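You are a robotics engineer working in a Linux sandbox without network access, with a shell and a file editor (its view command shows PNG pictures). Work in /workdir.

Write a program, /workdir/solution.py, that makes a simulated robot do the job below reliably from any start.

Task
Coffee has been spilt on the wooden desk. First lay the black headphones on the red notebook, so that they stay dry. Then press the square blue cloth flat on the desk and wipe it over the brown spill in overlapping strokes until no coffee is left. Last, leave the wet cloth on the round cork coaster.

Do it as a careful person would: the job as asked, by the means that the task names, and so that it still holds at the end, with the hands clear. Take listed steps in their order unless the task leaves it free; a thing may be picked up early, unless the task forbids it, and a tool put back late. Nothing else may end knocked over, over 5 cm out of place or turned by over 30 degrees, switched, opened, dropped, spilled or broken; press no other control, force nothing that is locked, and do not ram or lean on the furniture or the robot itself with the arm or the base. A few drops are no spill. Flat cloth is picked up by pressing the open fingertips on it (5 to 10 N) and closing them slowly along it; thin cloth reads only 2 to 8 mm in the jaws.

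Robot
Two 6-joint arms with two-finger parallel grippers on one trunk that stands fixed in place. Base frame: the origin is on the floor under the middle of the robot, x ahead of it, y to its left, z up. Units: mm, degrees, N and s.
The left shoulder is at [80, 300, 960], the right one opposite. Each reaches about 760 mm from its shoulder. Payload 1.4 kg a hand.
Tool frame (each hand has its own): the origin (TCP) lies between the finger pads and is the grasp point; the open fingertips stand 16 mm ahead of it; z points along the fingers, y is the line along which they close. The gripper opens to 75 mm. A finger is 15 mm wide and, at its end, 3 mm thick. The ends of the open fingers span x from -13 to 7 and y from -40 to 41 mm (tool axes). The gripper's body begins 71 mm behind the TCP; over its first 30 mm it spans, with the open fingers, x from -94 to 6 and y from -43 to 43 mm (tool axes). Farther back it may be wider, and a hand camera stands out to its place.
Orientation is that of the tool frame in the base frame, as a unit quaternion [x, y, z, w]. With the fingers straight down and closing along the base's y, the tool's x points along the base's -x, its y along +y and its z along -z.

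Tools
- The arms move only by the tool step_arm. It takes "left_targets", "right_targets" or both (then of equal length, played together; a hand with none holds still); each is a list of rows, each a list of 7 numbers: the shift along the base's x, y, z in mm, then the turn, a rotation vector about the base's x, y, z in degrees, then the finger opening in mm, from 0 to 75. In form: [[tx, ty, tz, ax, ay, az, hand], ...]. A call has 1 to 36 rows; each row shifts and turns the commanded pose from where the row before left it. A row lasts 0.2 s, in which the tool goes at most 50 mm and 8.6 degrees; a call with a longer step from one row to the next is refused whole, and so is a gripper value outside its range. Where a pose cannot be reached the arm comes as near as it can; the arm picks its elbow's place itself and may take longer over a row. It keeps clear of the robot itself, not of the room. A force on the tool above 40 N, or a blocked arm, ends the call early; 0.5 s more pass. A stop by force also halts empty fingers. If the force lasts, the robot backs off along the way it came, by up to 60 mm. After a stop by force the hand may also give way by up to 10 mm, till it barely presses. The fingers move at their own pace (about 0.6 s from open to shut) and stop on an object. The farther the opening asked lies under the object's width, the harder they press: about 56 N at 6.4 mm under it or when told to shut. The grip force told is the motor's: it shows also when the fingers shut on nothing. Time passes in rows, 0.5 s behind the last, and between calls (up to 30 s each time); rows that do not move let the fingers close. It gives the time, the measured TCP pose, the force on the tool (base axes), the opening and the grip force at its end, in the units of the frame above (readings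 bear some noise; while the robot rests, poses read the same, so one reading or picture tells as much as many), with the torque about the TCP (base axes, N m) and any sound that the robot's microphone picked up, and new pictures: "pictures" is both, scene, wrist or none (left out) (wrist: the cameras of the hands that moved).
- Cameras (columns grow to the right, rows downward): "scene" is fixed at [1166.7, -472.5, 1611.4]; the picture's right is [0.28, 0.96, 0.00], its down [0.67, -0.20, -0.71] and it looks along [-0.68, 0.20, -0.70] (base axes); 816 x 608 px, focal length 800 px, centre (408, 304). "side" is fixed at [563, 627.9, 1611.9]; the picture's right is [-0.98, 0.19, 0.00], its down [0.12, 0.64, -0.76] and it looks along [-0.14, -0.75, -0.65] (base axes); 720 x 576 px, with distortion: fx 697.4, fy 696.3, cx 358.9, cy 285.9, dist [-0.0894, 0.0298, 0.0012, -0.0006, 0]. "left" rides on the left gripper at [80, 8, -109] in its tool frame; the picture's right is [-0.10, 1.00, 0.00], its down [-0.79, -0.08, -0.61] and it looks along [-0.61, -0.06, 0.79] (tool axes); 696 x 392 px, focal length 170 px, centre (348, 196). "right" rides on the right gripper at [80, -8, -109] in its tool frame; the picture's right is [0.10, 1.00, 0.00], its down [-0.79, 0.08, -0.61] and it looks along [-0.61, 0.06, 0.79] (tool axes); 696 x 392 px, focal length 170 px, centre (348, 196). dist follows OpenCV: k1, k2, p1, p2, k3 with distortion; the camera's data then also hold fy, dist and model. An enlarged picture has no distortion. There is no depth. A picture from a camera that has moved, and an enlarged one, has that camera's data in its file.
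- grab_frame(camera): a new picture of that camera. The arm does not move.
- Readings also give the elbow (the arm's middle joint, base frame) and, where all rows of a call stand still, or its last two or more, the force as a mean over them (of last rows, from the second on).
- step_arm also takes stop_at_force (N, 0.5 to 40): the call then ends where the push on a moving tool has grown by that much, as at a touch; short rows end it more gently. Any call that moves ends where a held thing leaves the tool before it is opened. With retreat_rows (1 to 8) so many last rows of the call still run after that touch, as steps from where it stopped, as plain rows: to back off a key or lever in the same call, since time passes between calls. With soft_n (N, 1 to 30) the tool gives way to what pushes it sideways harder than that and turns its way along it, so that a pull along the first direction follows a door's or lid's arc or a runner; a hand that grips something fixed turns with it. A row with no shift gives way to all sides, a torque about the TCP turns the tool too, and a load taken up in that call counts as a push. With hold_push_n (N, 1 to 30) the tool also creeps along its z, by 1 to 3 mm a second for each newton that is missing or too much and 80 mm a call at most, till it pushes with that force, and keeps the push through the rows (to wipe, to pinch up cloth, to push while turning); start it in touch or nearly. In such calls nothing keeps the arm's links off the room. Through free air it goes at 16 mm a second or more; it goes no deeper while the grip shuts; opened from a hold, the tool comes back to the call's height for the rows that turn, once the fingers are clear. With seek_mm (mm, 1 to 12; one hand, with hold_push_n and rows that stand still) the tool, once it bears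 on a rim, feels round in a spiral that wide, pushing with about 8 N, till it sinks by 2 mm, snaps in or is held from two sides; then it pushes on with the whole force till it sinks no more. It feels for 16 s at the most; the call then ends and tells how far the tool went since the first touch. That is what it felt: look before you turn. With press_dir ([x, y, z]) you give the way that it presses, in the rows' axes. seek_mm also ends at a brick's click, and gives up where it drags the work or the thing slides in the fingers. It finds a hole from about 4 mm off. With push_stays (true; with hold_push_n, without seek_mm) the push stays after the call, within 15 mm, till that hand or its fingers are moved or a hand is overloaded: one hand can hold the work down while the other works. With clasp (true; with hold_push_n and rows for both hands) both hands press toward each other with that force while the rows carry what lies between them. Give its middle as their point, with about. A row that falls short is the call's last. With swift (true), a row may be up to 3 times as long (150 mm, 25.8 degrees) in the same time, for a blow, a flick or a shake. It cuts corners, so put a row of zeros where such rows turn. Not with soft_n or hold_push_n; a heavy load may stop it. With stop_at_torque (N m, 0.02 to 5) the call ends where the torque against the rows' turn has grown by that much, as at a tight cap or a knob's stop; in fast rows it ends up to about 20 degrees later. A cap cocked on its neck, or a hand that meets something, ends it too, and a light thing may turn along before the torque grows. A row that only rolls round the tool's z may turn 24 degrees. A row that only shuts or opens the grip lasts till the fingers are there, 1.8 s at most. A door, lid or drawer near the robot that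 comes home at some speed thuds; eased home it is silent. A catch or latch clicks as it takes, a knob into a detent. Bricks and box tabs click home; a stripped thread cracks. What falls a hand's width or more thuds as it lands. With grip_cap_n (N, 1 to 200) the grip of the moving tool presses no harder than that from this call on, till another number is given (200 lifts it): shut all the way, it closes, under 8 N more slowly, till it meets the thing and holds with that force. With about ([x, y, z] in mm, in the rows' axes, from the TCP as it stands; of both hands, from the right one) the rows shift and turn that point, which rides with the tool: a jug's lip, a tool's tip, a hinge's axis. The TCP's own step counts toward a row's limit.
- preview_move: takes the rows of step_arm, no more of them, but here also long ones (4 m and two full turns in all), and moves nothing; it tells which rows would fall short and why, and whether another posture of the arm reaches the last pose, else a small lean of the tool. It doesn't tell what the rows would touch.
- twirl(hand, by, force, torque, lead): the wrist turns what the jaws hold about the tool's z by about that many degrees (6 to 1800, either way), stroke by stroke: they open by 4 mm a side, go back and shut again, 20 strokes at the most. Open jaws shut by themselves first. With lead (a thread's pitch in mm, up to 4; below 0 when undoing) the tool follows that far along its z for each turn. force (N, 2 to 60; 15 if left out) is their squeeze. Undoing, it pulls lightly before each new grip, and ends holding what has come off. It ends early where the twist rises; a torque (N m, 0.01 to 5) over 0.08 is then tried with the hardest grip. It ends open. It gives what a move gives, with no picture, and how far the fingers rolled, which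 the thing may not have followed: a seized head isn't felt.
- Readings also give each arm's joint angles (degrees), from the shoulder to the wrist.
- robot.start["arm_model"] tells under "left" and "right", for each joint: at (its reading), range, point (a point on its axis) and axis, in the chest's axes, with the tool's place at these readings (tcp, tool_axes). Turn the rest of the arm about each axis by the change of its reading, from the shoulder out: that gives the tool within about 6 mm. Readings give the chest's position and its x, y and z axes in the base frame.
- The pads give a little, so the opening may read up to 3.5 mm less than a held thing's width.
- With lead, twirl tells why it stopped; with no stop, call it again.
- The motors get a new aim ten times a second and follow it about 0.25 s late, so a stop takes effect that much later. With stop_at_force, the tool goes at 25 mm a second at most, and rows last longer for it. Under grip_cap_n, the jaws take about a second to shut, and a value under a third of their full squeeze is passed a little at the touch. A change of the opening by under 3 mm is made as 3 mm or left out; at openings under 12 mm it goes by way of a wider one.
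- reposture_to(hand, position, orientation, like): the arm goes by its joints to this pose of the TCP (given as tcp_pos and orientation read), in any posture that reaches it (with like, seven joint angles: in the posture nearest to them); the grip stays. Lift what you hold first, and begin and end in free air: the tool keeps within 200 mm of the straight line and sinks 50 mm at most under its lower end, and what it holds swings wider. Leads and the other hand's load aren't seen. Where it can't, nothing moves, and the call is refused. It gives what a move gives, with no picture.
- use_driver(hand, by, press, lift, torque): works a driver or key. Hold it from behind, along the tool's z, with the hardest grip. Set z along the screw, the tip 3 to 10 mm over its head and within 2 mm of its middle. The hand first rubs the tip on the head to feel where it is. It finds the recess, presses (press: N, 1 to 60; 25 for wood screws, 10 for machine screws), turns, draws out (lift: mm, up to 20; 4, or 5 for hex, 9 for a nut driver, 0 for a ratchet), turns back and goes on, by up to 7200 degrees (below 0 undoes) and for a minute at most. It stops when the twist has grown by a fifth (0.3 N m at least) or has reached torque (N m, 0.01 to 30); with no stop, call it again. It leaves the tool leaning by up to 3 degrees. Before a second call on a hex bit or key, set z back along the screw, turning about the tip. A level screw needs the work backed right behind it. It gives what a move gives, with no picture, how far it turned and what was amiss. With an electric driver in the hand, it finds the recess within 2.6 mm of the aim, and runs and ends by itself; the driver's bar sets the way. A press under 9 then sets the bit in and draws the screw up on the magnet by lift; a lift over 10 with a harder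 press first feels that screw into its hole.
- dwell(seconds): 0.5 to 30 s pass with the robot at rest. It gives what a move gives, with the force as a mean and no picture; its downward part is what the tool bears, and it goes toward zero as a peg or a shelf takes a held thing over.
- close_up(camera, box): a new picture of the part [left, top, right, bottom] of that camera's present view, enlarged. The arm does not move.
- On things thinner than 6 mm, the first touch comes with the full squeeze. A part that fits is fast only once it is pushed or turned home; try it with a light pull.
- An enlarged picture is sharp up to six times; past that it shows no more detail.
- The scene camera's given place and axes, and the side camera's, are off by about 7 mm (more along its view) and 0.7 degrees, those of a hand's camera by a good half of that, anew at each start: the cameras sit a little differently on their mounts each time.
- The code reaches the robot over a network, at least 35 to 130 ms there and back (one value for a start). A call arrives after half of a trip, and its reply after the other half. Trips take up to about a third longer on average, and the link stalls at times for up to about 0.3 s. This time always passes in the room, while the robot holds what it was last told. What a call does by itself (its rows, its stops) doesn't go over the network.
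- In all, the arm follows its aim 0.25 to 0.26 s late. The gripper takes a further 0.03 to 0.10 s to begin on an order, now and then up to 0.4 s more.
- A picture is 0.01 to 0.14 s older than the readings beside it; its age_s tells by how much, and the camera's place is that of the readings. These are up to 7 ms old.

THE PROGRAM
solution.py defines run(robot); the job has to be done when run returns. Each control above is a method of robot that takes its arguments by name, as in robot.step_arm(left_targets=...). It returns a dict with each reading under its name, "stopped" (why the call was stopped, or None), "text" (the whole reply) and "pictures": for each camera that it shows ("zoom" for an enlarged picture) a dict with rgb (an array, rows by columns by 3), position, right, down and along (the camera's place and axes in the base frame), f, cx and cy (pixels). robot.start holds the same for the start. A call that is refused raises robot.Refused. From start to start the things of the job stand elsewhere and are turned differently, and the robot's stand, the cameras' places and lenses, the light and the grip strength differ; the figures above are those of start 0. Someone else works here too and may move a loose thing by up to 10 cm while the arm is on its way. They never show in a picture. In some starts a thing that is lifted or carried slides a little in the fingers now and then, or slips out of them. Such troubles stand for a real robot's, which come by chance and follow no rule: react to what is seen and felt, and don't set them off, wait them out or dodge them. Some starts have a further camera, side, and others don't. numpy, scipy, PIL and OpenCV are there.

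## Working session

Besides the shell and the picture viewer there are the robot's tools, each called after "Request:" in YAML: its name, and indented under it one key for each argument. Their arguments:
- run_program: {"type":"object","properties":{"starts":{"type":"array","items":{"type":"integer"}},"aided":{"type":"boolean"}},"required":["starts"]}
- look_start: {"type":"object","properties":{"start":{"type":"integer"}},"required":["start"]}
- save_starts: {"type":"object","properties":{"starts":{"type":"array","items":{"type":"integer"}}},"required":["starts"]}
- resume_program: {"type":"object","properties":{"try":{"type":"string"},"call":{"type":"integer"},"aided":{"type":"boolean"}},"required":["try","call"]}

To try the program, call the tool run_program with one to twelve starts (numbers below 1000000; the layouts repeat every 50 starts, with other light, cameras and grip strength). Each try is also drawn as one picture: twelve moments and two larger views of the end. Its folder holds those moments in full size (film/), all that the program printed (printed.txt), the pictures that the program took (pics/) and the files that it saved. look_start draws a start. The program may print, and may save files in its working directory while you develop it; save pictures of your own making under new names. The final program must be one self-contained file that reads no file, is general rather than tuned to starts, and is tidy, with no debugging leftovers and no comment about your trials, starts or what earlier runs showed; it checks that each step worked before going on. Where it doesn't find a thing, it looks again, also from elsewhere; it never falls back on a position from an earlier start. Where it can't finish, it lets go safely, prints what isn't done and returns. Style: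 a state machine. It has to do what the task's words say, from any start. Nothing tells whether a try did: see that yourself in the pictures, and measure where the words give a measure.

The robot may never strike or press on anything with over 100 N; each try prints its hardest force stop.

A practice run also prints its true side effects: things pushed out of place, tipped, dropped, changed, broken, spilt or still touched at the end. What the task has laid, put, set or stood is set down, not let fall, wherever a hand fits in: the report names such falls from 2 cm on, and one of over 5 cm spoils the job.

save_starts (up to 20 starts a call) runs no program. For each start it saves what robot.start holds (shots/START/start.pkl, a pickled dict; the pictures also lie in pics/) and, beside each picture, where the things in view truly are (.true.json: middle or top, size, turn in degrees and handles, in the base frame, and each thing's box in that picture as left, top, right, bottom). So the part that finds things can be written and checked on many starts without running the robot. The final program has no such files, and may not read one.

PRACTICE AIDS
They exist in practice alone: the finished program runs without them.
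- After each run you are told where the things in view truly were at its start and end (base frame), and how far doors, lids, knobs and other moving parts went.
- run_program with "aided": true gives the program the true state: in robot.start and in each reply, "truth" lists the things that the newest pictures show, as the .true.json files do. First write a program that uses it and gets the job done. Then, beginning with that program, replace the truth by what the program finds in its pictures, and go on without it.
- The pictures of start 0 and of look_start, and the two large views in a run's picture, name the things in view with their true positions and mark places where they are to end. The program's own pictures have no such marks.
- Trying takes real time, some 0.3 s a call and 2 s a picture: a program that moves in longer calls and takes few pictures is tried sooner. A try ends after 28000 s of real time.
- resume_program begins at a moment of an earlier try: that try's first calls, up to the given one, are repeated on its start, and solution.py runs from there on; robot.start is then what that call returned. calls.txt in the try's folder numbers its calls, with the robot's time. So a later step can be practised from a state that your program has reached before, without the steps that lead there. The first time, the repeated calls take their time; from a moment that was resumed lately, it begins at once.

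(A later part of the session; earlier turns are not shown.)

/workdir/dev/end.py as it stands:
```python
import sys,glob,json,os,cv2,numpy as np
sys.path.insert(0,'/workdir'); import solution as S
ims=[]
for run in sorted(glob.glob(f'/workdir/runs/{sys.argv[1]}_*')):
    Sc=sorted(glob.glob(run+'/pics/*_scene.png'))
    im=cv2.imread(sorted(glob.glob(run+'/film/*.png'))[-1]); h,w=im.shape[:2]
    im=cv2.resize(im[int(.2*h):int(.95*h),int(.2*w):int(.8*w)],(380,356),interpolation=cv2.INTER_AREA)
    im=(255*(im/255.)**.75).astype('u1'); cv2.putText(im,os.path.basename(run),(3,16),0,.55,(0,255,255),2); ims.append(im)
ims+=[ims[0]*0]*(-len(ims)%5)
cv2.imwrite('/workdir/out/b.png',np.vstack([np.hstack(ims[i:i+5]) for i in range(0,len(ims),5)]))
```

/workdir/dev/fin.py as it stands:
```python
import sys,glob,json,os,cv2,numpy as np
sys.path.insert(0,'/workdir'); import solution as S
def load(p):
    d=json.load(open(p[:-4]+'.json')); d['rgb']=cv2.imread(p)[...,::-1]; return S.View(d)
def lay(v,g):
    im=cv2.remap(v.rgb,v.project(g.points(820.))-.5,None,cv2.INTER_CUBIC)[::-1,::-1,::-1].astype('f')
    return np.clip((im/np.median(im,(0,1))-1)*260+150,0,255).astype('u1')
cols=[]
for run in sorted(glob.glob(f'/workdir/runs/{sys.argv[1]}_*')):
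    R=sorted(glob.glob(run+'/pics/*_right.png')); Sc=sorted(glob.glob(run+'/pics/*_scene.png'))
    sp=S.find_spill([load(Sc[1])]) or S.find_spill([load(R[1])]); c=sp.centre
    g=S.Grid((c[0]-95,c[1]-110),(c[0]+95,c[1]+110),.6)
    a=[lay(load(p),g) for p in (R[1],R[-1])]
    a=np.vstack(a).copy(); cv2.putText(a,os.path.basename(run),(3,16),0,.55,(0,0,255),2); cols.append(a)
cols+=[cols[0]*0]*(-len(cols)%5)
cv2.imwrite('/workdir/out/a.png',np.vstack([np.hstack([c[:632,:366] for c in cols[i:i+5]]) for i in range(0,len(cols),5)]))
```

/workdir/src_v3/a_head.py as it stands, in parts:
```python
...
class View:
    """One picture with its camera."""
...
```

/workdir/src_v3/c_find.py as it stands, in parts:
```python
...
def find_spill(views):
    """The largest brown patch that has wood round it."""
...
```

Request:
run_program:
  starts: [2224,2301,2404,2505,2610,2717,2823,2929,3035,3139,3244,3348]

```text
start 2224: the program ran to its end; ended at 164 s after 92 calls; force stops 0; side effects: none; picture: runs/030_start2224/film.png
truly, at the start (base frame, mm): headphones middle [671.0, -445.0, 862.0], turned -90.0 degrees; notebook middle [600.0, -215.0, 826.0], turned -76.0 degrees; cleaning cloth middle [373.0, 98.0, 821.0], its own corners [[263.0, 198.0, 821.0], [276.0, -9.0, 821.0], [475.0, 1.0, 821.0], [462.0, 208.0, 822.0]], 100% lying open; coaster middle [373.0, -355.0, 823.0], turned 172.0 degrees; usb stick middle [536.0, 215.0, 824.0], turned -78.0 degrees; usb stick middle [531.0, 170.0, 824.0], turned -90.0 degrees; memory card middle [535.0, 100.0, 825.0], turned -96.0 degrees; spare windscreen middle [655.0, 260.0, 868.0], turned -90.0 degrees; memory card middle [535.0, 60.0, 825.0], turned -89.0 degrees; pen middle [605.0, 150.0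, 825.0], turned -83.0 degrees; card tray middle [535.0, 60.0, 825.0], turned -90.0 degrees; memory card middle [535.0, 20.0, 825.0], turned -82.0 degrees; rechargeable cell middle [675.0, 192.0, 831.0], turned -90.0 degrees; microphone middle [468.0, -786.0, 1200.0], turned to 0.0 degrees (shut 0.0, open 25.0); foam windscreen middle [432.0, -785.0, 1249.0], turned -162.0 degrees; rechargeable cell middle [675.0, 162.0, 831.0], turned -90.0 degrees
truly, at the end (base frame, mm): headphones middle [597.0, -215.0, 875.0], turned -102.0 degrees; notebook middle [600.0, -215.0, 826.0], turned -76.0 degrees; cleaning cloth middle [371.0, -351.0, 840.0], its own corners [[415.0, -373.0, 828.0], [324.0, -293.0, 821.0], [340.0, -377.0, 827.0], [453.0, -384.0, 823.0]], 26% lying open; coaster middle [373.0, -355.0, 823.0], turned 172.0 degrees
truly, parts that move: microphone turns from 0 (shut) to 25 (open) degrees: 0 at the start, 0 to 0 on the way, 0 at the end; ctrl key slides from 0 (shut) to 2 (open) mm: -0 at the start, -0 to -0 on the way, -0 at the end; fn key slides from 0 (shut) to 2 (open) mm: -0 at the start, -0 to -0 on the way, -0 at the end; shift key slides from 0 (shut) to 2 (open) mm: -0 at the start, -0 to -0 on the way, -0 at the end; alt key slides from 0 (shut) to 2 (open) mm: -0 at the start, -0 to -0 on the way, -0 at the end; caps key slides from 0 (shut) to 2 (open) mm: -0 at the start, -0 to -0 on the way, -0 at the end; letter z key slides from 0 (shut) to 2 (open) mm: -0 at the start, -0 to -0 on the way, -0 at the end; tab key slides from 0 (shut) to 2 (open) mm: -0 at the start, -0 to -0 on the way, -0 at the end
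The job is done.

start 2301: the program ran to its end; ended at 182 s after 95 calls; force stops 0; side effects: none; picture: runs/030_start2301/film.png
truly, at the start (base frame, mm): headphones middle [721.0, -445.0, 862.0], turned -90.0 degrees; notebook middle [689.0, -161.0, 826.0], turned 4.0 degrees; cleaning cloth middle [423.0, 98.0, 821.0], its own corners [[313.0, 198.0, 821.0], [326.0, -9.0, 821.0], [525.0, 1.0, 821.0], [512.0, 208.0, 822.0]], 100% lying open; coaster middle [527.0, -488.0, 823.0], turned -125.0 degrees; usb stick middle [586.0, 215.0, 824.0], turned -78.0 degrees; usb stick middle [581.0, 170.0, 824.0], turned -90.0 degrees; memory card middle [585.0, 100.0, 825.0], turned -96.0 degrees; memory card middle [585.0, 60.0, 825.0], turned -89.0 degrees; card tray middle [585.0, 60.0, 825.0], turned -90.0 degrees; pen middle [655.0, 150.0, 825.0], turned -83.0 degrees; spare windscreen middle [705.0, 260.0, 868.0], turned -90.0 degrees; memory card middle [585.0, 20.0, 825.0], turned -82.0 degrees
truly, at the end (base frame, mm): headphones middle [684.0, -153.0, 875.0], turned -80.0 degrees; notebook middle [689.0, -161.0, 826.0], turned 4.0 degrees; cleaning cloth middle [543.0, -496.0, 837.0], its own corners [[592.0, -509.0, 821.0], [517.0, -484.0, 827.0], [500.0, -527.0, 827.0], [551.0, -532.0, 824.0]], 29% lying open; coaster middle [527.0, -488.0, 823.0], turned -125.0 degrees
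truly, parts that move: microphone turns from 0 (shut) to 25 (open) degrees: 0 at the start, 0 to 0 on the way, 0 at the end; ctrl key slides from 0 (shut) to 2 (open) mm: -0 at the start, -0 to -0 on the way, -0 at the end; fn key slides from 0 (shut) to 2 (open) mm: -0 at the start, -0 to -0 on the way, -0 at the end; shift key slides from 0 (shut) to 2 (open) mm: -0 at the start, -0 to -0 on the way, -0 at the end; alt key slides from 0 (shut) to 2 (open) mm: -0 at the start, -0 to -0 on the way, -0 at the end; caps key slides from 0 (shut) to 2 (open) mm: -0 at the start, -0 to -0 on the way, -0 at the end; letter z key slides from 0 (shut) to 2 (open) mm: -0 at the start, -0 to -0 on the way, -0 at the end; tab key slides from 0 (shut) to 2 (open) mm: -0 at the start, -0 to -0 on the way, -0 at the end
The job is done.

start 2404: the program ran to its end; ended at 167 s after 91 calls; force stops 0; side effects: none; picture: runs/030_start2404/film.png
truly, at the start (base frame, mm): headphones middle [721.0, -395.0, 862.0], turned -90.0 degrees; notebook middle [636.0, -112.0, 826.0], turned 13.0 degrees; cleaning cloth middle [423.0, 148.0, 821.0], its own corners [[313.0, 248.0, 821.0], [326.0, 41.0, 821.0], [525.0, 51.0, 821.0], [512.0, 258.0, 822.0]], 100% lying open; coaster middle [463.0, -333.0, 823.0], turned -104.0 degrees; usb stick middle [586.0, 265.0, 824.0], turned -78.0 degrees; usb stick middle [581.0, 220.0, 824.0], turned -90.0 degrees; memory card middle [585.0, 150.0, 825.0], turned -96.0 degrees; memory card middle [585.0, 110.0, 825.0], turned -89.0 degrees; card tray middle [585.0, 110.0, 825.0], turned -90.0 degrees; memory card middle [585.0, 70.0, 825.0], turned -82.0 degrees; pen middle [655.0, 200.0, 825.0], turned -83.0 degrees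; spare windscreen middle [705.0, 310.0, 868.0], turned -90.0 degrees
truly, at the end (base frame, mm): headphones middle [633.0, -111.0, 878.0], turned -107.0 degrees; notebook middle [636.0, -112.0, 826.0], turned 13.0 degrees; cleaning cloth middle [457.0, -345.0, 838.0], its own corners [[491.0, -309.0, 830.0], [435.0, -314.0, 827.0], [427.0, -372.0, 821.0], [503.0, -342.0, 832.0]], 25% lying open; coaster middle [463.0, -333.0, 823.0], turned -104.0 degrees
truly, parts that move: microphone turns from 0 (shut) to 25 (open) degrees: 0 at the start, 0 to 0 on the way, 0 at the end; ctrl key slides from 0 (shut) to 2 (open) mm: -0 at the start, -0 to -0 on the way, -0 at the end; fn key slides from 0 (shut) to 2 (open) mm: -0 at the start, -0 to -0 on the way, -0 at the end; alt key slides from 0 (shut) to 2 (open) mm: -0 at the start, -0 to -0 on the way, -0 at the end; shift key slides from 0 (shut) to 2 (open) mm: -0 at the start, -0 to -0 on the way, -0 at the end; letter z key slides from 0 (shut) to 2 (open) mm: -0 at the start, -0 to -0 on the way, -0 at the end; caps key slides from 0 (shut) to 2 (open) mm: -0 at the start, -0 to -0 on the way, -0 at the end; letter x key slides from 0 (shut) to 2 (open) mm: -0 at the start, -0 to -0 on the way, -0 at the end
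The job is done.

start 2505: the program ran to its end; ended at 200 s after 106 calls; force stops 0; side effects: none; picture: runs/030_start2505/film.png
truly, at the start (base frame, mm): headphones middle [671.0, -445.0, 862.0], turned -90.0 degrees; notebook middle [594.0, -161.0, 826.0], turned 178.0 degrees; cleaning cloth middle [373.0, 98.0, 821.0], its own corners [[263.0, 198.0, 821.0], [276.0, -9.0, 821.0], [475.0, 2.0, 821.0], [462.0, 208.0, 822.0]], 100% lying open; coaster middle [392.0, -570.0, 823.0], turned 9.0 degrees; usb stick middle [535.0, 215.0, 824.0], turned -78.0 degrees; usb stick middle [531.0, 170.0, 824.0], turned -90.0 degrees; memory card middle [535.0, 100.0, 825.0], turned -96.0 degrees; spare windscreen middle [655.0, 260.0, 868.0], turned -90.0 degrees; memory card middle [535.0, 60.0, 825.0], turned -89.0 degrees; pen middle [605.0, 150.0, 825.0], turned -83.0 degrees; card tray middle [535.0, 60.0, 825.0], turned -90.0 degrees; memory card middle [535.0, 20.0, 825.0], turned -82.0 degrees; rechargeable cell middle [675.0, 192.0, 831.0], turned -90.0 degrees; rechargeable cell middle [675.0, 162.0, 831.0], turned -90.0 degrees; cell tray middle [675.0, 145.0, 827.0], turned -90.0 degrees; ctrl key middle [604.0, -655.0, 826.0], slid to -0.0 (shut 0.0, open 2.0)
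truly, at the end (base frame, mm): headphones middle [596.0, -160.0, 875.0], turned -119.0 degrees; notebook middle [594.0, -161.0, 826.0], turned 178.0 degrees; cleaning cloth middle [400.0, -557.0, 837.0], its own corners [[479.0, -518.0, 821.0], [359.0, -545.0, 835.0], [378.0, -581.0, 832.0], [445.0, -627.0, 821.0]], 30% lying open; coaster middle [392.0, -570.0, 823.0], turned 10.0 degrees
truly, parts that move: ctrl key slides from 0 (shut) to 2 (open) mm: -0 at the start, -0 to -0 on the way, -0 at the end; microphone turns from 0 (shut) to 25 (open) degrees: 0 at the start, 0 to 0 on the way, 0 at the end; fn key slides from 0 (shut) to 2 (open) mm: -0 at the start, -0 to -0 on the way, -0 at the end; shift key slides from 0 (shut) to 2 (open) mm: -0 at the start, -0 to -0 on the way, -0 at the end; alt key slides from 0 (shut) to 2 (open) mm: -0 at the start, -0 to -0 on the way, -0 at the end; caps key slides from 0 (shut) to 2 (open) mm: -0 at the start, -0 to -0 on the way, -0 at the end; letter z key slides from 0 (shut) to 2 (open) mm: -0 at the start, -0 to -0 on the way, -0 at the end; tab key slides from 0 (shut) to 2 (open) mm: -0 at the start, -0 to -0 on the way, -0 at the end
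The job is done.

start 2610: the program ran to its end; ended at 165 s after 87 calls; force stops 0; side effects: none; picture: runs/030_start2610/film.png
truly, at the start (base frame, mm): headphones middle [671.0, -445.0, 862.0], turned -90.0 degrees; notebook middle [592.0, -206.0, 826.0], turned -20.0 degrees; cleaning cloth middle [373.0, 98.0, 821.0], its own corners [[263.0, 198.0, 821.0], [276.0, -9.0, 821.0], [475.0, 1.0, 821.0], [462.0, 208.0, 822.0]], 100% lying open; coaster middle [292.0, -469.0, 823.0], turned 172.0 degrees; usb stick middle [536.0, 215.0, 824.0], turned -78.0 degrees; usb stick middle [531.0, 170.0, 824.0], turned -90.0 degrees; memory card middle [535.0, 100.0, 825.0], turned -96.0 degrees; spare windscreen middle [655.0, 260.0, 868.0], turned -90.0 degrees; memory card middle [535.0, 60.0, 825.0], turned -89.0 degrees; pen middle [605.0, 150.0, 825.0], turned -83.0 degrees; card tray middle [535.0, 60.0, 825.0], turned -90.0 degrees; memory card middle [535.0, 20.0, 825.0], turned -82.0 degrees; rechargeable cell middle [675.0, 192.0, 831.0], turned -90.0 degrees; foam windscreen middle [432.0, -785.0, 1249.0], turned -162.0 degrees; rechargeable cell middle [675.0, 162.0, 831.0], turned -90.0 degrees; microphone middle [468.0, -786.0, 1200.0], turned to 0.0 degrees (shut 0.0, open 25.0)
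truly, at the end (base frame, mm): headphones middle [596.0, -197.0, 879.0], turned -100.0 degrees; notebook middle [592.0, -206.0, 826.0], turned -20.0 degrees; cleaning cloth middle [296.0, -455.0, 837.0], its own corners [[370.0, -480.0, 822.0], [294.0, -417.0, 823.0], [250.0, -466.0, 827.0], [337.0, -480.0, 827.0]], 27% lying open; coaster middle [292.0, -469.0, 823.0], turned 172.0 degrees; microphone middle [468.0, -786.0, 1200.0], turned to 0.0 degrees (shut 0.0, open 25.0)
truly, parts that move: microphone turns from 0 (shut) to 25 (open) degrees: 0 at the start, 0 to 0 on the way, 0 at the end; ctrl key slides from 0 (shut) to 2 (open) mm: -0 at the start, -0 to -0 on the way, -0 at the end; fn key slides from 0 (shut) to 2 (open) mm: -0 at the start, -0 to -0 on the way, -0 at the end; shift key slides from 0 (shut) to 2 (open) mm: -0 at the start, -0 to -0 on the way, -0 at the end; alt key slides from 0 (shut) to 2 (open) mm: -0 at the start, -0 to -0 on the way, -0 at the end; caps key slides from 0 (shut) to 2 (open) mm: -0 at the start, -0 to -0 on the way, -0 at the end; letter z key slides from 0 (shut) to 2 (open) mm: -0 at the start, -0 to -0 on the way, -0 at the end; tab key slides from 0 (shut) to 2 (open) mm: -0 at the start, -0 to -0 on the way, -0 at the end
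The job is done.

start 2717: the program ran to its end; ended at 183 s after 90 calls; force stops 0; side effects: none; picture: runs/030_start2717/film.png
truly, at the start (base frame, mm): headphones middle [671.0, -445.0, 862.0], turned -90.0 degrees; notebook middle [613.0, -228.0, 826.0], turned -172.0 degrees; cleaning cloth middle [373.0, 98.0, 821.0], its own corners [[263.0, 198.0, 821.0], [276.0, -9.0, 821.0], [475.0, 1.0, 821.0], [462.0, 208.0, 822.0]], 100% lying open; coaster middle [425.0, -440.0, 823.0], turned 95.0 degrees; usb stick middle [536.0, 215.0, 824.0], turned -78.0 degrees; usb stick middle [531.0, 170.0, 824.0], turned -90.0 degrees; memory card middle [535.0, 100.0, 825.0], turned -96.0 degrees; spare windscreen middle [655.0, 260.0, 868.0], turned -90.0 degrees; memory card middle [535.0, 60.0, 825.0], turned -89.0 degrees; pen middle [605.0, 150.0, 825.0], turned -83.0 degrees; card tray middle [535.0, 60.0, 825.0], turned -90.0 degrees; memory card middle [535.0, 20.0, 825.0], turned -82.0 degrees; rechargeable cell middle [675.0, 192.0, 831.0], turned -90.0 degrees; microphone middle [468.0, -786.0, 1200.0], turned to 0.0 degrees (shut 0.0, open 25.0); foam windscreen middle [432.0, -785.0, 1249.0], turned -162.0 degrees; rechargeable cell middle [675.0, 162.0, 831.0], turned -90.0 degrees
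truly, at the end (base frame, mm): headphones middle [604.0, -219.0, 875.0], turned -105.0 degrees; notebook middle [613.0, -228.0, 826.0], turned -172.0 degrees; cleaning cloth middle [420.0, -429.0, 842.0], its own corners [[474.0, -379.0, 822.0], [402.0, -373.0, 821.0], [390.0, -464.0, 827.0], [504.0, -473.0, 821.0]], 27% lying open; coaster middle [425.0, -440.0, 823.0], turned 95.0 degrees; microphone middle [468.0, -786.0, 1200.0], turned to 0.0 degrees (shut 0.0, open 25.0)
truly, parts that move: microphone turns from 0 (shut) to 25 (open) degrees: 0 at the start, 0 to 0 on the way, 0 at the end; ctrl key slides from 0 (shut) to 2 (open) mm: -0 at the start, -0 to -0 on the way, -0 at the end; fn key slides from 0 (shut) to 2 (open) mm: -0 at the start, -0 to -0 on the way, -0 at the end; shift key slides from 0 (shut) to 2 (open) mm: -0 at the start, -0 to -0 on the way, -0 at the end; alt key slides from 0 (shut) to 2 (open) mm: -0 at the start, -0 to -0 on the way, -0 at the end; caps key slides from 0 (shut) to 2 (open) mm: -0 at the start, -0 to -0 on the way, -0 at the end; letter z key slides from 0 (shut) to 2 (open) mm: -0 at the start, -0 to -0 on the way, -0 at the end; tab key slides from 0 (shut) to 2 (open) mm: -0 at the start, -0 to -0 on the way, -0 at the end
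The job is done.

start 2823: the program ran to its end; ended at 171 s after 87 calls; force stops 0; side effects: none; picture: runs/030_start2823/film.png
truly, at the start (base frame, mm): headphones middle [621.0, -395.0, 862.0], turned -90.0 degrees; notebook middle [553.0, -175.0, 826.0], turned -88.0 degrees; cleaning cloth middle [323.0, 148.0, 821.0], its own corners [[213.0, 248.0, 821.0], [226.0, 41.0, 821.0], [425.0, 52.0, 821.0], [412.0, 258.0, 822.0]], 100% lying open; coaster middle [340.0, -513.0, 823.0], turned 161.0 degrees; usb stick middle [485.0, 265.0, 824.0], turned -78.0 degrees; usb stick middle [481.0, 220.0, 824.0], turned -90.0 degrees; memory card middle [485.0, 150.0, 825.0], turned -96.0 degrees; memory card middle [485.0, 110.0, 825.0], turned -89.0 degrees; card tray middle [485.0, 110.0, 825.0], turned -90.0 degrees; pen middle [555.0, 200.0, 825.0], turned -83.0 degrees; spare windscreen middle [605.0, 310.0, 868.0], turned -90.0 degrees; memory card middle [485.0, 70.0, 825.0], turned -82.0 degrees; rechargeable cell middle [625.0, 242.0, 831.0], turned -90.0 degrees; rechargeable cell middle [625.0, 212.0, 831.0], turned -90.0 degrees; cell tray middle [625.0, 195.0, 827.0], turned -90.0 degrees; rechargeable cell middle [625.0, 182.0, 831.0], turned -90.0 degrees
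truly, at the end (base frame, mm): headphones middle [550.0, -167.0, 875.0], turned -107.0 degrees; notebook middle [553.0, -175.0, 826.0], turned -88.0 degrees; cleaning cloth middle [348.0, -508.0, 841.0], its own corners [[428.0, -493.0, 822.0], [322.0, -446.0, 821.0], [304.0, -532.0, 827.0], [387.0, -576.0, 821.0]], 27% lying open; coaster middle [340.0, -513.0, 823.0], turned 161.0 degrees; microphone middle [418.0, -736.0, 1200.0], turned to 0.0 degrees (shut 0.0, open 25.0); foam windscreen middle [382.0, -735.0, 1249.0], turned -162.0 degrees; usb stick middle [485.0, 265.0, 824.0], turned -78.0 degrees; ctrl key middle [554.0, -605.0, 826.0], slid to -0.0 (shut 0.0, open 2.0); fn key middle [554.0, -626.0, 826.0], slid to -0.0 (shut 0.0, open 2.0); alt key middle [554.0, -648.0, 826.0], slid to -0.0 (shut 0.0, open 2.0); shift key middle [573.0, -614.0, 827.0], slid to -0.0 (shut 0.0, open 2.0); usb stick middle [481.0, 220.0, 824.0], turned -90.0 degrees; letter z key middle [573.0, -645.0, 827.0], slid to -0.0 (shut 0.0, open 2.0)
truly, parts that move: microphone turns from 0 (shut) to 25 (open) degrees: 0 at the start, 0 to 0 on the way, 0 at the end; ctrl key slides from 0 (shut) to 2 (open) mm: -0 at the start, -0 to -0 on the way, -0 at the end; fn key slides from 0 (shut) to 2 (open) mm: -0 at the start, -0 to -0 on the way, -0 at the end; alt key slides from 0 (shut) to 2 (open) mm: -0 at the start, -0 to -0 on the way, -0 at the end; shift key slides from 0 (shut) to 2 (open) mm: -0 at the start, -0 to -0 on the way, -0 at the end; caps key slides from 0 (shut) to 2 (open) mm: -0 at the start, -0 to -0 on the way, -0 at the end; letter z key slides from 0 (shut) to 2 (open) mm: -0 at the start, -0 to -0 on the way, -0 at the end; tab key slides from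 0 (shut) to 2 (open) mm: -0 at the start, -0 to -0 on the way, -0 at the end
The job is done.

start 2929: the program ran to its end; ended at 176 s after 91 calls; force stops 0; side effects: none; picture: runs/030_start2929/film.png
truly, at the start (base frame, mm): headphones middle [721.0, -445.0, 862.0], turned -90.0 degrees; notebook middle [641.0, -195.0, 826.0], turned -11.0 degrees; cleaning cloth middle [423.0, 98.0, 821.0], its own corners [[313.0, 198.0, 821.0], [326.0, -9.0, 821.0], [525.0, 1.0, 821.0], [512.0, 208.0, 822.0]], 100% lying open; coaster middle [394.0, -365.0, 823.0], turned -9.0 degrees; usb stick middle [586.0, 215.0, 824.0], turned -78.0 degrees; usb stick middle [581.0, 170.0, 824.0], turned -90.0 degrees; memory card middle [585.0, 100.0, 825.0], turned -96.0 degrees; memory card middle [585.0, 60.0, 825.0], turned -89.0 degrees; card tray middle [585.0, 60.0, 825.0], turned -90.0 degrees; pen middle [655.0, 150.0, 825.0], turned -83.0 degrees; spare windscreen middle [705.0, 260.0, 868.0], turned -90.0 degrees; memory card middle [585.0, 20.0, 825.0], turned -82.0 degrees
truly, at the end (base frame, mm): headphones middle [642.0, -195.0, 879.0], turned -116.0 degrees; notebook middle [641.0, -195.0, 826.0], turned -11.0 degrees; cleaning cloth middle [397.0, -363.0, 835.0], its own corners [[417.0, -272.0, 822.0], [348.0, -302.0, 821.0], [356.0, -418.0, 821.0], [423.0, -425.0, 821.0]], 36% lying open; coaster middle [394.0, -365.0, 823.0], turned -9.0 degrees
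truly, parts that move: microphone turns from 0 (shut) to 25 (open) degrees: 0 at the start, 0 to 0 on the way, 0 at the end; ctrl key slides from 0 (shut) to 2 (open) mm: -0 at the start, -0 to -0 on the way, -0 at the end; fn key slides from 0 (shut) to 2 (open) mm: -0 at the start, -0 to -0 on the way, -0 at the end; shift key slides from 0 (shut) to 2 (open) mm: -0 at the start, -0 to -0 on the way, -0 at the end; alt key slides from 0 (shut) to 2 (open) mm: -0 at the start, -0 to -0 on the way, -0 at the end; caps key slides from 0 (shut) to 2 (open) mm: -0 at the start, -0 to -0 on the way, -0 at the end; tab key slides from 0 (shut) to 2 (open) mm: -0 at the start, -0 to -0 on the way, -0 at the end; tick key slides from 0 (shut) to 2 (open) mm: -0 at the start, -0 to -0 on the way, -0 at the end
The job is done.

start 3035: the program ran to its end; ended at 165 s after 88 calls; force stops 0; side effects: none; picture: runs/030_start3035/film.png
truly, at the start (base frame, mm): headphones middle [771.0, -345.0, 862.0], turned -90.0 degrees; notebook middle [723.0, -127.0, 826.0], turned 95.0 degrees; cleaning cloth middle [473.0, 198.0, 821.0], its own corners [[363.0, 298.0, 821.0], [376.0, 91.0, 821.0], [575.0, 101.0, 821.0], [562.0, 308.0, 822.0]], 100% lying open; coaster middle [376.0, -297.0, 823.0], turned -112.0 degrees; memory card middle [635.0, 120.0, 825.0], turned -82.0 degrees; memory card middle [635.0, 160.0, 825.0], turned -89.0 degrees; card tray middle [635.0, 160.0, 825.0], turned -90.0 degrees; memory card middle [635.0, 200.0, 825.0], turned -96.0 degrees; foam windscreen middle [532.0, -685.0, 1249.0], turned -162.0 degrees; microphone middle [568.0, -686.0, 1200.0], turned to 0.0 degrees (shut 0.0, open 25.0)
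truly, at the end (base frame, mm): headphones middle [731.0, -127.0, 875.0], turned -63.0 degrees; notebook middle [723.0, -127.0, 826.0], turned 95.0 degrees; cleaning cloth middle [353.0, -288.0, 835.0], its own corners [[371.0, -247.0, 821.0], [327.0, -269.0, 823.0], [348.0, -294.0, 827.0], [439.0, -269.0, 821.0]], 25% lying open; coaster middle [376.0, -297.0, 823.0], turned -112.0 degrees
truly, parts that move: microphone turns from 0 (shut) to 25 (open) degrees: 0 at the start, 0 to 0 on the way, 0 at the end; ctrl key slides from 0 (shut) to 2 (open) mm: -0 at the start, -0 to -0 on the way, -0 at the end; fn key slides from 0 (shut) to 2 (open) mm: -0 at the start, -0 to -0 on the way, -0 at the end; alt key slides from 0 (shut) to 2 (open) mm: -0 at the start, -0 to -0 on the way, -0 at the end; shift key slides from 0 (shut) to 2 (open) mm: -0 at the start, -0 to -0 on the way, -0 at the end; microphone yoke turns from 0 (shut) to 35 (open) degrees: 0 at the start, 0 to 0 on the way, 0 at the end; caps key slides from 0 (shut) to 2 (open) mm: -0 at the start, -0 to -0 on the way, -0 at the end; tab key slides from 0 (shut) to 2 (open) mm: -0 at the start, -0 to -0 on the way, -0 at the end
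The job is done.

start 3139: the program ran to its end; ended at 175 s after 89 calls; force stops 0; side effects: none; picture: runs/030_start3139/film.png
truly, at the start (base frame, mm): headphones middle [671.0, -495.0, 862.0], turned -90.0 degrees; notebook middle [620.0, -184.0, 826.0], turned 171.0 degrees; cleaning cloth middle [373.0, 48.0, 821.0], its own corners [[263.0, 148.0, 821.0], [276.0, -59.0, 821.0], [475.0, -48.0, 821.0], [462.0, 158.0, 822.0]], 100% lying open; coaster middle [439.0, -605.0, 823.0], turned -15.0 degrees; usb stick middle [535.0, 165.0, 824.0], turned -78.0 degrees; usb stick middle [531.0, 120.0, 824.0], turned -90.0 degrees; spare windscreen middle [655.0, 210.0, 868.0], turned -90.0 degrees; memory card middle [535.0, 50.0, 825.0], turned -96.0 degrees; pen middle [605.0, 100.0, 825.0], turned -83.0 degrees; memory card middle [535.0, 10.0, 825.0], turned -89.0 degrees; card tray middle [535.0, 10.0, 825.0], turned -90.0 degrees; rechargeable cell middle [675.0, 142.0, 831.0], turned -90.0 degrees; memory card middle [535.0, -30.0, 825.0], turned -82.0 degrees
truly, at the end (base frame, mm): headphones middle [612.0, -174.0, 875.0], turned -111.0 degrees; notebook middle [620.0, -184.0, 826.0], turned 170.0 degrees; cleaning cloth middle [455.0, -600.0, 837.0], its own corners [[502.0, -532.0, 824.0], [442.0, -547.0, 824.0], [419.0, -585.0, 827.0], [500.0, -630.0, 821.0]], 25% lying open; coaster middle [439.0, -605.0, 823.0], turned -15.0 degrees
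truly, parts that move: ctrl key slides from 0 (shut) to 2 (open) mm: -0 at the start, -0 to -0 on the way, -0 at the end; microphone turns from 0 (shut) to 25 (open) degrees: 0 at the start, 0 to 0 on the way, 0 at the end; fn key slides from 0 (shut) to 2 (open) mm: -0 at the start, -0 to -0 on the way, -0 at the end; shift key slides from 0 (shut) to 2 (open) mm: -0 at the start, -0 to -0 on the way, -0 at the end; caps key slides from 0 (shut) to 2 (open) mm: -0 at the start, -0 to -0 on the way, -0 at the end; alt key slides from 0 (shut) to 2 (open) mm: -0 at the start, -0 to -0 on the way, -0 at the end; tab key slides from 0 (shut) to 2 (open) mm: -0 at the start, -0 to -0 on the way, -0 at the end; tick key slides from 0 (shut) to 2 (open) mm: -0 at the start, -0 to -0 on the way, -0 at the end
The job is done.

start 3244: the program ran to its end; ended at 171 s after 87 calls; force stops 0; side effects: none; picture: runs/030_start3244/film.png
truly, at the start (base frame, mm): headphones middle [671.0, -495.0, 862.0], turned -90.0 degrees; notebook middle [662.0, -288.0, 826.0], turned 95.0 degrees; cleaning cloth middle [373.0, 48.0, 821.0], its own corners [[263.0, 148.0, 821.0], [276.0, -59.0, 821.0], [475.0, -48.0, 821.0], [462.0, 158.0, 822.0]], 100% lying open; coaster middle [333.0, -419.0, 823.0], turned 23.0 degrees; usb stick middle [535.0, 165.0, 824.0], turned -78.0 degrees; usb stick middle [531.0, 120.0, 824.0], turned -90.0 degrees; spare windscreen middle [655.0, 210.0, 868.0], turned -90.0 degrees; memory card middle [535.0, 50.0, 825.0], turned -96.0 degrees; pen middle [605.0, 100.0, 825.0], turned -83.0 degrees; memory card middle [535.0, 10.0, 825.0], turned -89.0 degrees; card tray middle [535.0, 10.0, 825.0], turned -90.0 degrees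; rechargeable cell middle [675.0, 142.0, 831.0], turned -90.0 degrees; memory card middle [535.0, -30.0, 825.0], turned -82.0 degrees
truly, at the end (base frame, mm): headphones middle [653.0, -282.0, 875.0], turned -101.0 degrees; notebook middle [662.0, -288.0, 826.0], turned 95.0 degrees; cleaning cloth middle [332.0, -400.0, 835.0], its own corners [[376.0, -382.0, 826.0], [321.0, -327.0, 822.0], [282.0, -413.0, 826.0], [344.0, -446.0, 827.0]], 34% lying open; coaster middle [333.0, -419.0, 823.0], turned 23.0 degrees
truly, parts that move: ctrl key slides from 0 (shut) to 2 (open) mm: -0 at the start, -0 to -0 on the way, -0 at the end; microphone turns from 0 (shut) to 25 (open) degrees: 0 at the start, 0 to 0 on the way, 0 at the end; fn key slides from 0 (shut) to 2 (open) mm: -0 at the start, -0 to -0 on the way, -0 at the end; shift key slides from 0 (shut) to 2 (open) mm: -0 at the start, -0 to -0 on the way, -0 at the end; caps key slides from 0 (shut) to 2 (open) mm: -0 at the start, -0 to -0 on the way, -0 at the end; alt key slides from 0 (shut) to 2 (open) mm: -0 at the start, -0 to -0 on the way, -0 at the end; tab key slides from 0 (shut) to 2 (open) mm: -0 at the start, -0 to -0 on the way, -0 at the end; tick key slides from 0 (shut) to 2 (open) mm: -0 at the start, -0 to -0 on the way, -0 at the end
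The job is done.

start 3348: the program ran to its end; ended at 180 s after 98 calls; force stops 0; side effects: none; picture: runs/030_start3348/film.png
truly, at the start (base frame, mm): headphones middle [721.0, -445.0, 862.0], turned -90.0 degrees; notebook middle [679.0, -241.0, 826.0], turned -111.0 degrees; cleaning cloth middle [423.0, 98.0, 821.0], its own corners [[313.0, 198.0, 821.0], [326.0, -9.0, 821.0], [525.0, 1.0, 821.0], [512.0, 208.0, 822.0]], 100% lying open; coaster middle [400.0, -418.0, 823.0], turned -107.0 degrees; usb stick middle [586.0, 215.0, 824.0], turned -78.0 degrees; usb stick middle [581.0, 170.0, 824.0], turned -90.0 degrees; memory card middle [585.0, 100.0, 825.0], turned -96.0 degrees; memory card middle [585.0, 60.0, 825.0], turned -89.0 degrees; card tray middle [585.0, 60.0, 825.0], turned -90.0 degrees; pen middle [655.0, 150.0, 825.0], turned -83.0 degrees; spare windscreen middle [705.0, 260.0, 868.0], turned -90.0 degrees; memory card middle [585.0, 20.0, 825.0], turned -82.0 degrees
truly, at the end (base frame, mm): headphones middle [665.0, -245.0, 875.0], turned -76.0 degrees; notebook middle [679.0, -241.0, 826.0], turned -111.0 degrees; cleaning cloth middle [414.0, -410.0, 839.0], its own corners [[438.0, -428.0, 829.0], [349.0, -397.0, 821.0], [389.0, -426.0, 827.0], [459.0, -439.0, 822.0]], 24% lying open; coaster middle [400.0, -418.0, 823.0], turned -106.0 degrees
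truly, parts that move: microphone turns from 0 (shut) to 25 (open) degrees: 0 at the start, 0 to 0 on the way, 0 at the end; ctrl key slides from 0 (shut) to 2 (open) mm: -0 at the start, -0 to -0 on the way, -0 at the end; fn key slides from 0 (shut) to 2 (open) mm: -0 at the start, -0 to -0 on the way, -0 at the end; shift key slides from 0 (shut) to 2 (open) mm: -0 at the start, -0 to -0 on the way, -0 at the end; alt key slides from 0 (shut) to 2 (open) mm: -0 at the start, -0 to -0 on the way, -0 at the end; caps key slides from 0 (shut) to 2 (open) mm: -0 at the start, -0 to -0 on the way, -0 at the end; tab key slides from 0 (shut) to 2 (open) mm: -0 at the start, -0 to -0 on the way, -0 at the end; tick key slides from 0 (shut) to 2 (open) mm: -0 at the start, -0 to -0 on the way, -0 at the end
The job is done.
```

```bash
cd /workdir; cat > dev/sig.py <<'E'
import sys,glob,re
for run in sorted(glob.glob(f'/workdir/runs/{sys.argv[1]}_*')):
    L=[l.split() for l in open(run+'/calls.txt') if l.strip()]
    s=''.join('g' if l[3].startswith('grab') else 's' for l in L)
    print(run.split('_start')[1].rjust(6),re.sub(r's+',lambda m:str(len(m[0])),s).replace('gg','G').replace('g','.'))
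E
python dev/sig.py 030; echo; python dev/sig.py 029; python dev/fin.py 030; python - <<'E'
import cv2; im=cv2.imread('/workdir/out/a.png'); cv2.imwrite('/workdir/out/a.png',cv2.resize(im,None,fx=.7,fy=.7,interpolation=cv2.INTER_AREA))
E
python dev/end.py 030
```

```text
  2224 3.1.1.3.7G10G1G1.5.14G1G1.8G1G8G1G1
  2301 3.1.1G2.1.7G8G2G1.6.14G1G1.8G1G9G1G1
  2404 3.1.2.1.6G1G8G2G1.5.15G1G1.6G1G8G1G1
  2505 3.1.1G1.1.7G8G3G1G2.7.14G3G2.6G1G2G10G1G1
  2610 3.1.1.1.8G8G1G1.5.14G1G1.6G1G8G1G1
  2717 3.1.1G2.1.6G10G1G1.4.14G1G1.6G1G8G1G1
  2823 3.1.1.2.8G8G1G1.4.14G1G1.6G1G8G1G1
  2929 3.1.1G1.1.7G8G2G1.4.14G1G1.7G2G8G1G1
  3035 3.1.1.1.7G8G1G2.4.14G1G1.8G1G8G1G1
  3139 3.1.1.1.6G9G1G1.4.14G1G1.6G1G11G2G1
  3244 3.1.1.2.7G9G1G1.4.14G1G1.6G1G8G1G1
  3348 3.1.1G2.2.9G8G2G2.4.14G1G1.7G1G9G3G1

    10 3.1.1.1.7G8G1G1.4.14G1G1.6G1G8G1G2
  1524 3.1.1G5.3.7G8G1G1.4.14G1G1.5G1G8G1G2
    29 3.1.1G1.1.6G9G2G1.6.15G1G1.6G1G8G1G2
     5 3.1.1G1.1.7G8G3G1.7.14G2G2.6G1G9G1G2
    53 3.1.2.1.6G8G2G1.4.14G1G1.6G1G8G1G2
  7035 3.1.1.2.3G1.2.7G8G2G1.5.14G1G1.7G1G8G1G2
```

View /workdir/out/a.png

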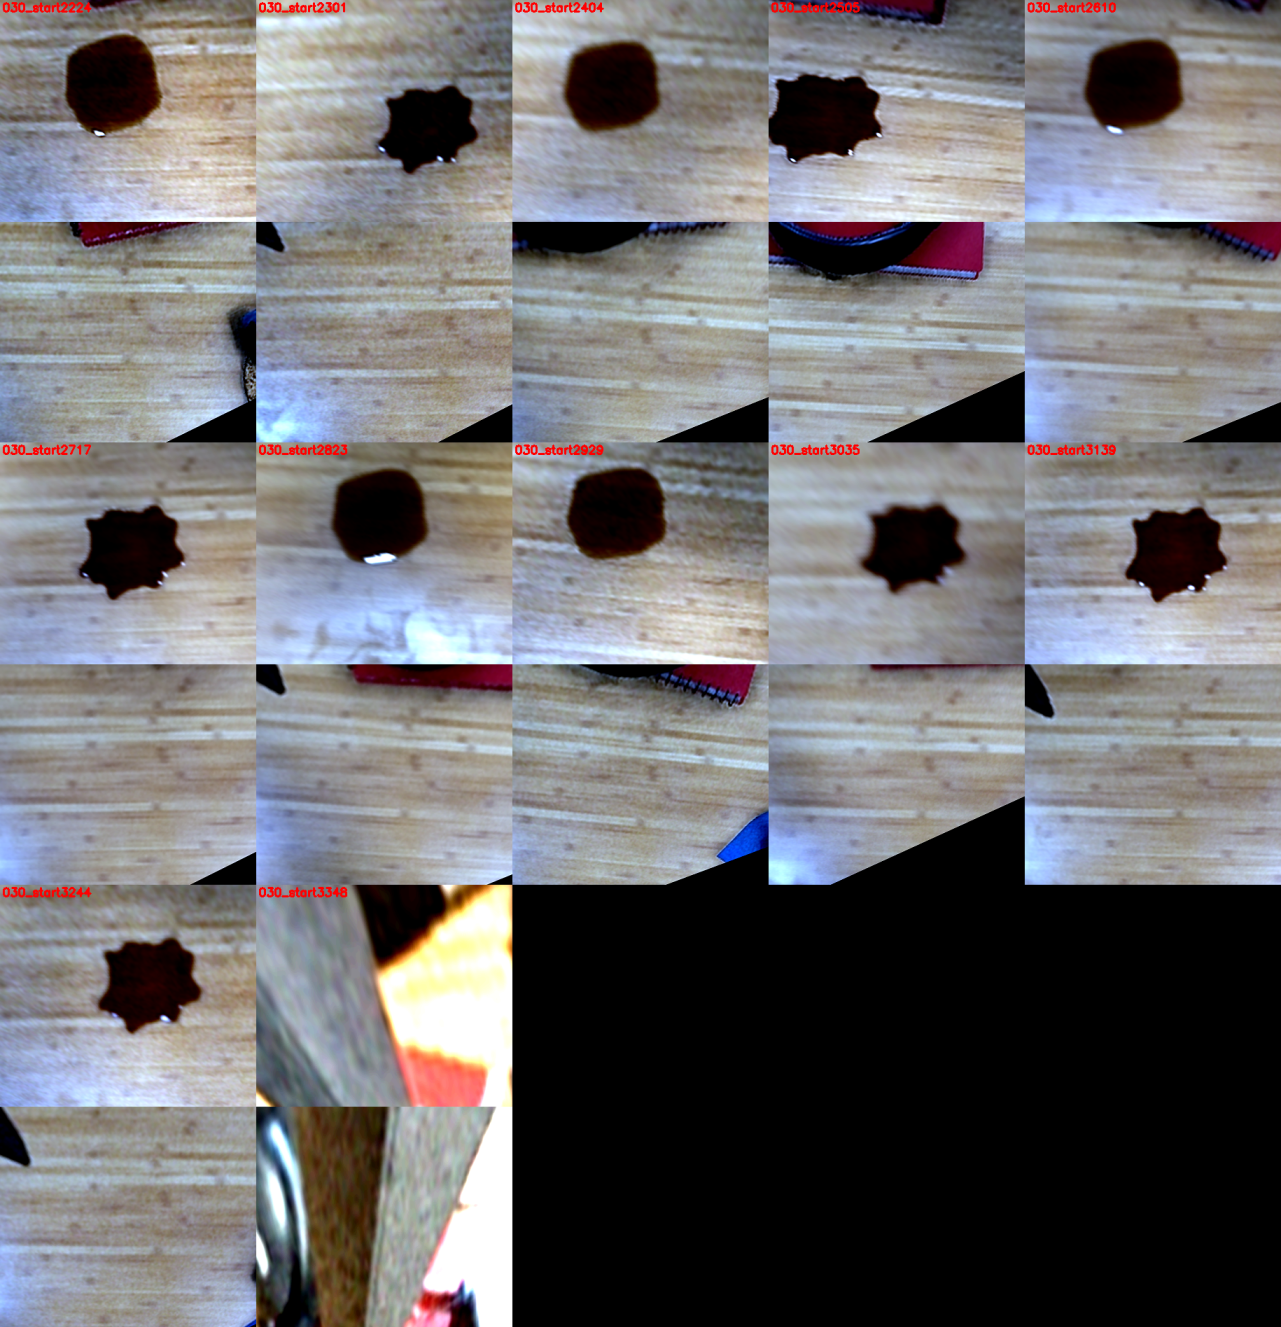

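View /workdir/out/b.png

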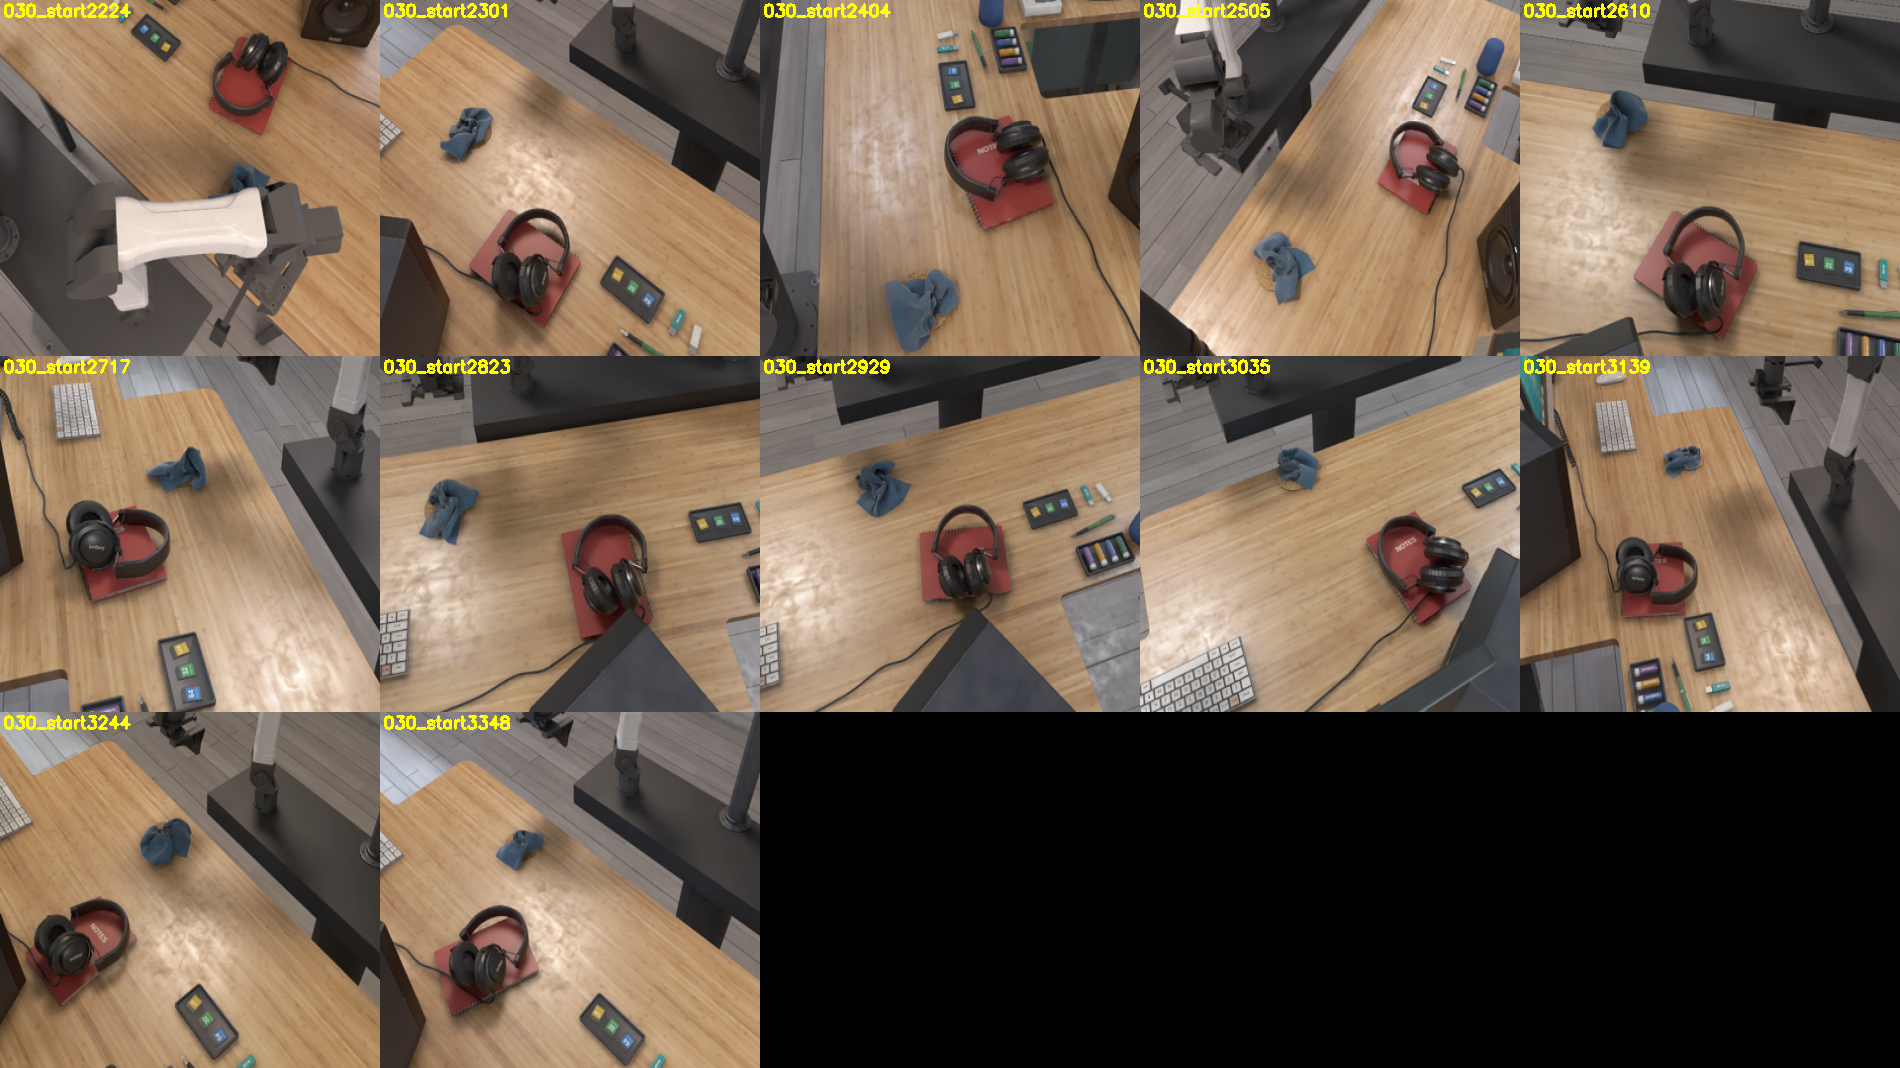

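```bash
cd /workdir; cat > dev/sp.py <<'E'
import sys,glob,json,cv2,numpy as np
sys.path.insert(0,'/workdir'); import solution as S
def load(p):
    d=json.load(open(p[:-4]+'.json')); d['rgb']=cv2.imread(p)[...,::-1]; return S.View(d)
run='/workdir/runs/030_start3348'
R=sorted(glob.glob(run+'/pics/*_right.png')); Sc=sorted(glob.glob(run+'/pics/*_scene.png'))
for p in Sc[:3]+R[1:3]:
    f=S.find_spill([load(p)]); print(p[-14:],f and (f.centre.round(),f.score))
ims=[cv2.resize(cv2.imread(p),(640,477)) for p in (Sc[1],Sc[2],Sc[-1])]
b=[cv2.resize(cv2.imread(p),(640,360)) for p in (R[1],R[2],R[-1])]
cv2.imwrite('/workdir/out/a.png',(255*(np.vstack([np.hstack(ims),np.hstack(b)])/255.)**.8).astype('u1'))
E
python dev/sp.py
```

```text
/000_scene.png (array([ 478., -174.]), 4404.0)
/004_scene.png (array([ 855., -264.]), 1016.0)
/009_scene.png None
/006_right.png (array([ 469., -216.]), 4168.0)
/010_right.png (array([ 485., -179.]), 4812.0)
```

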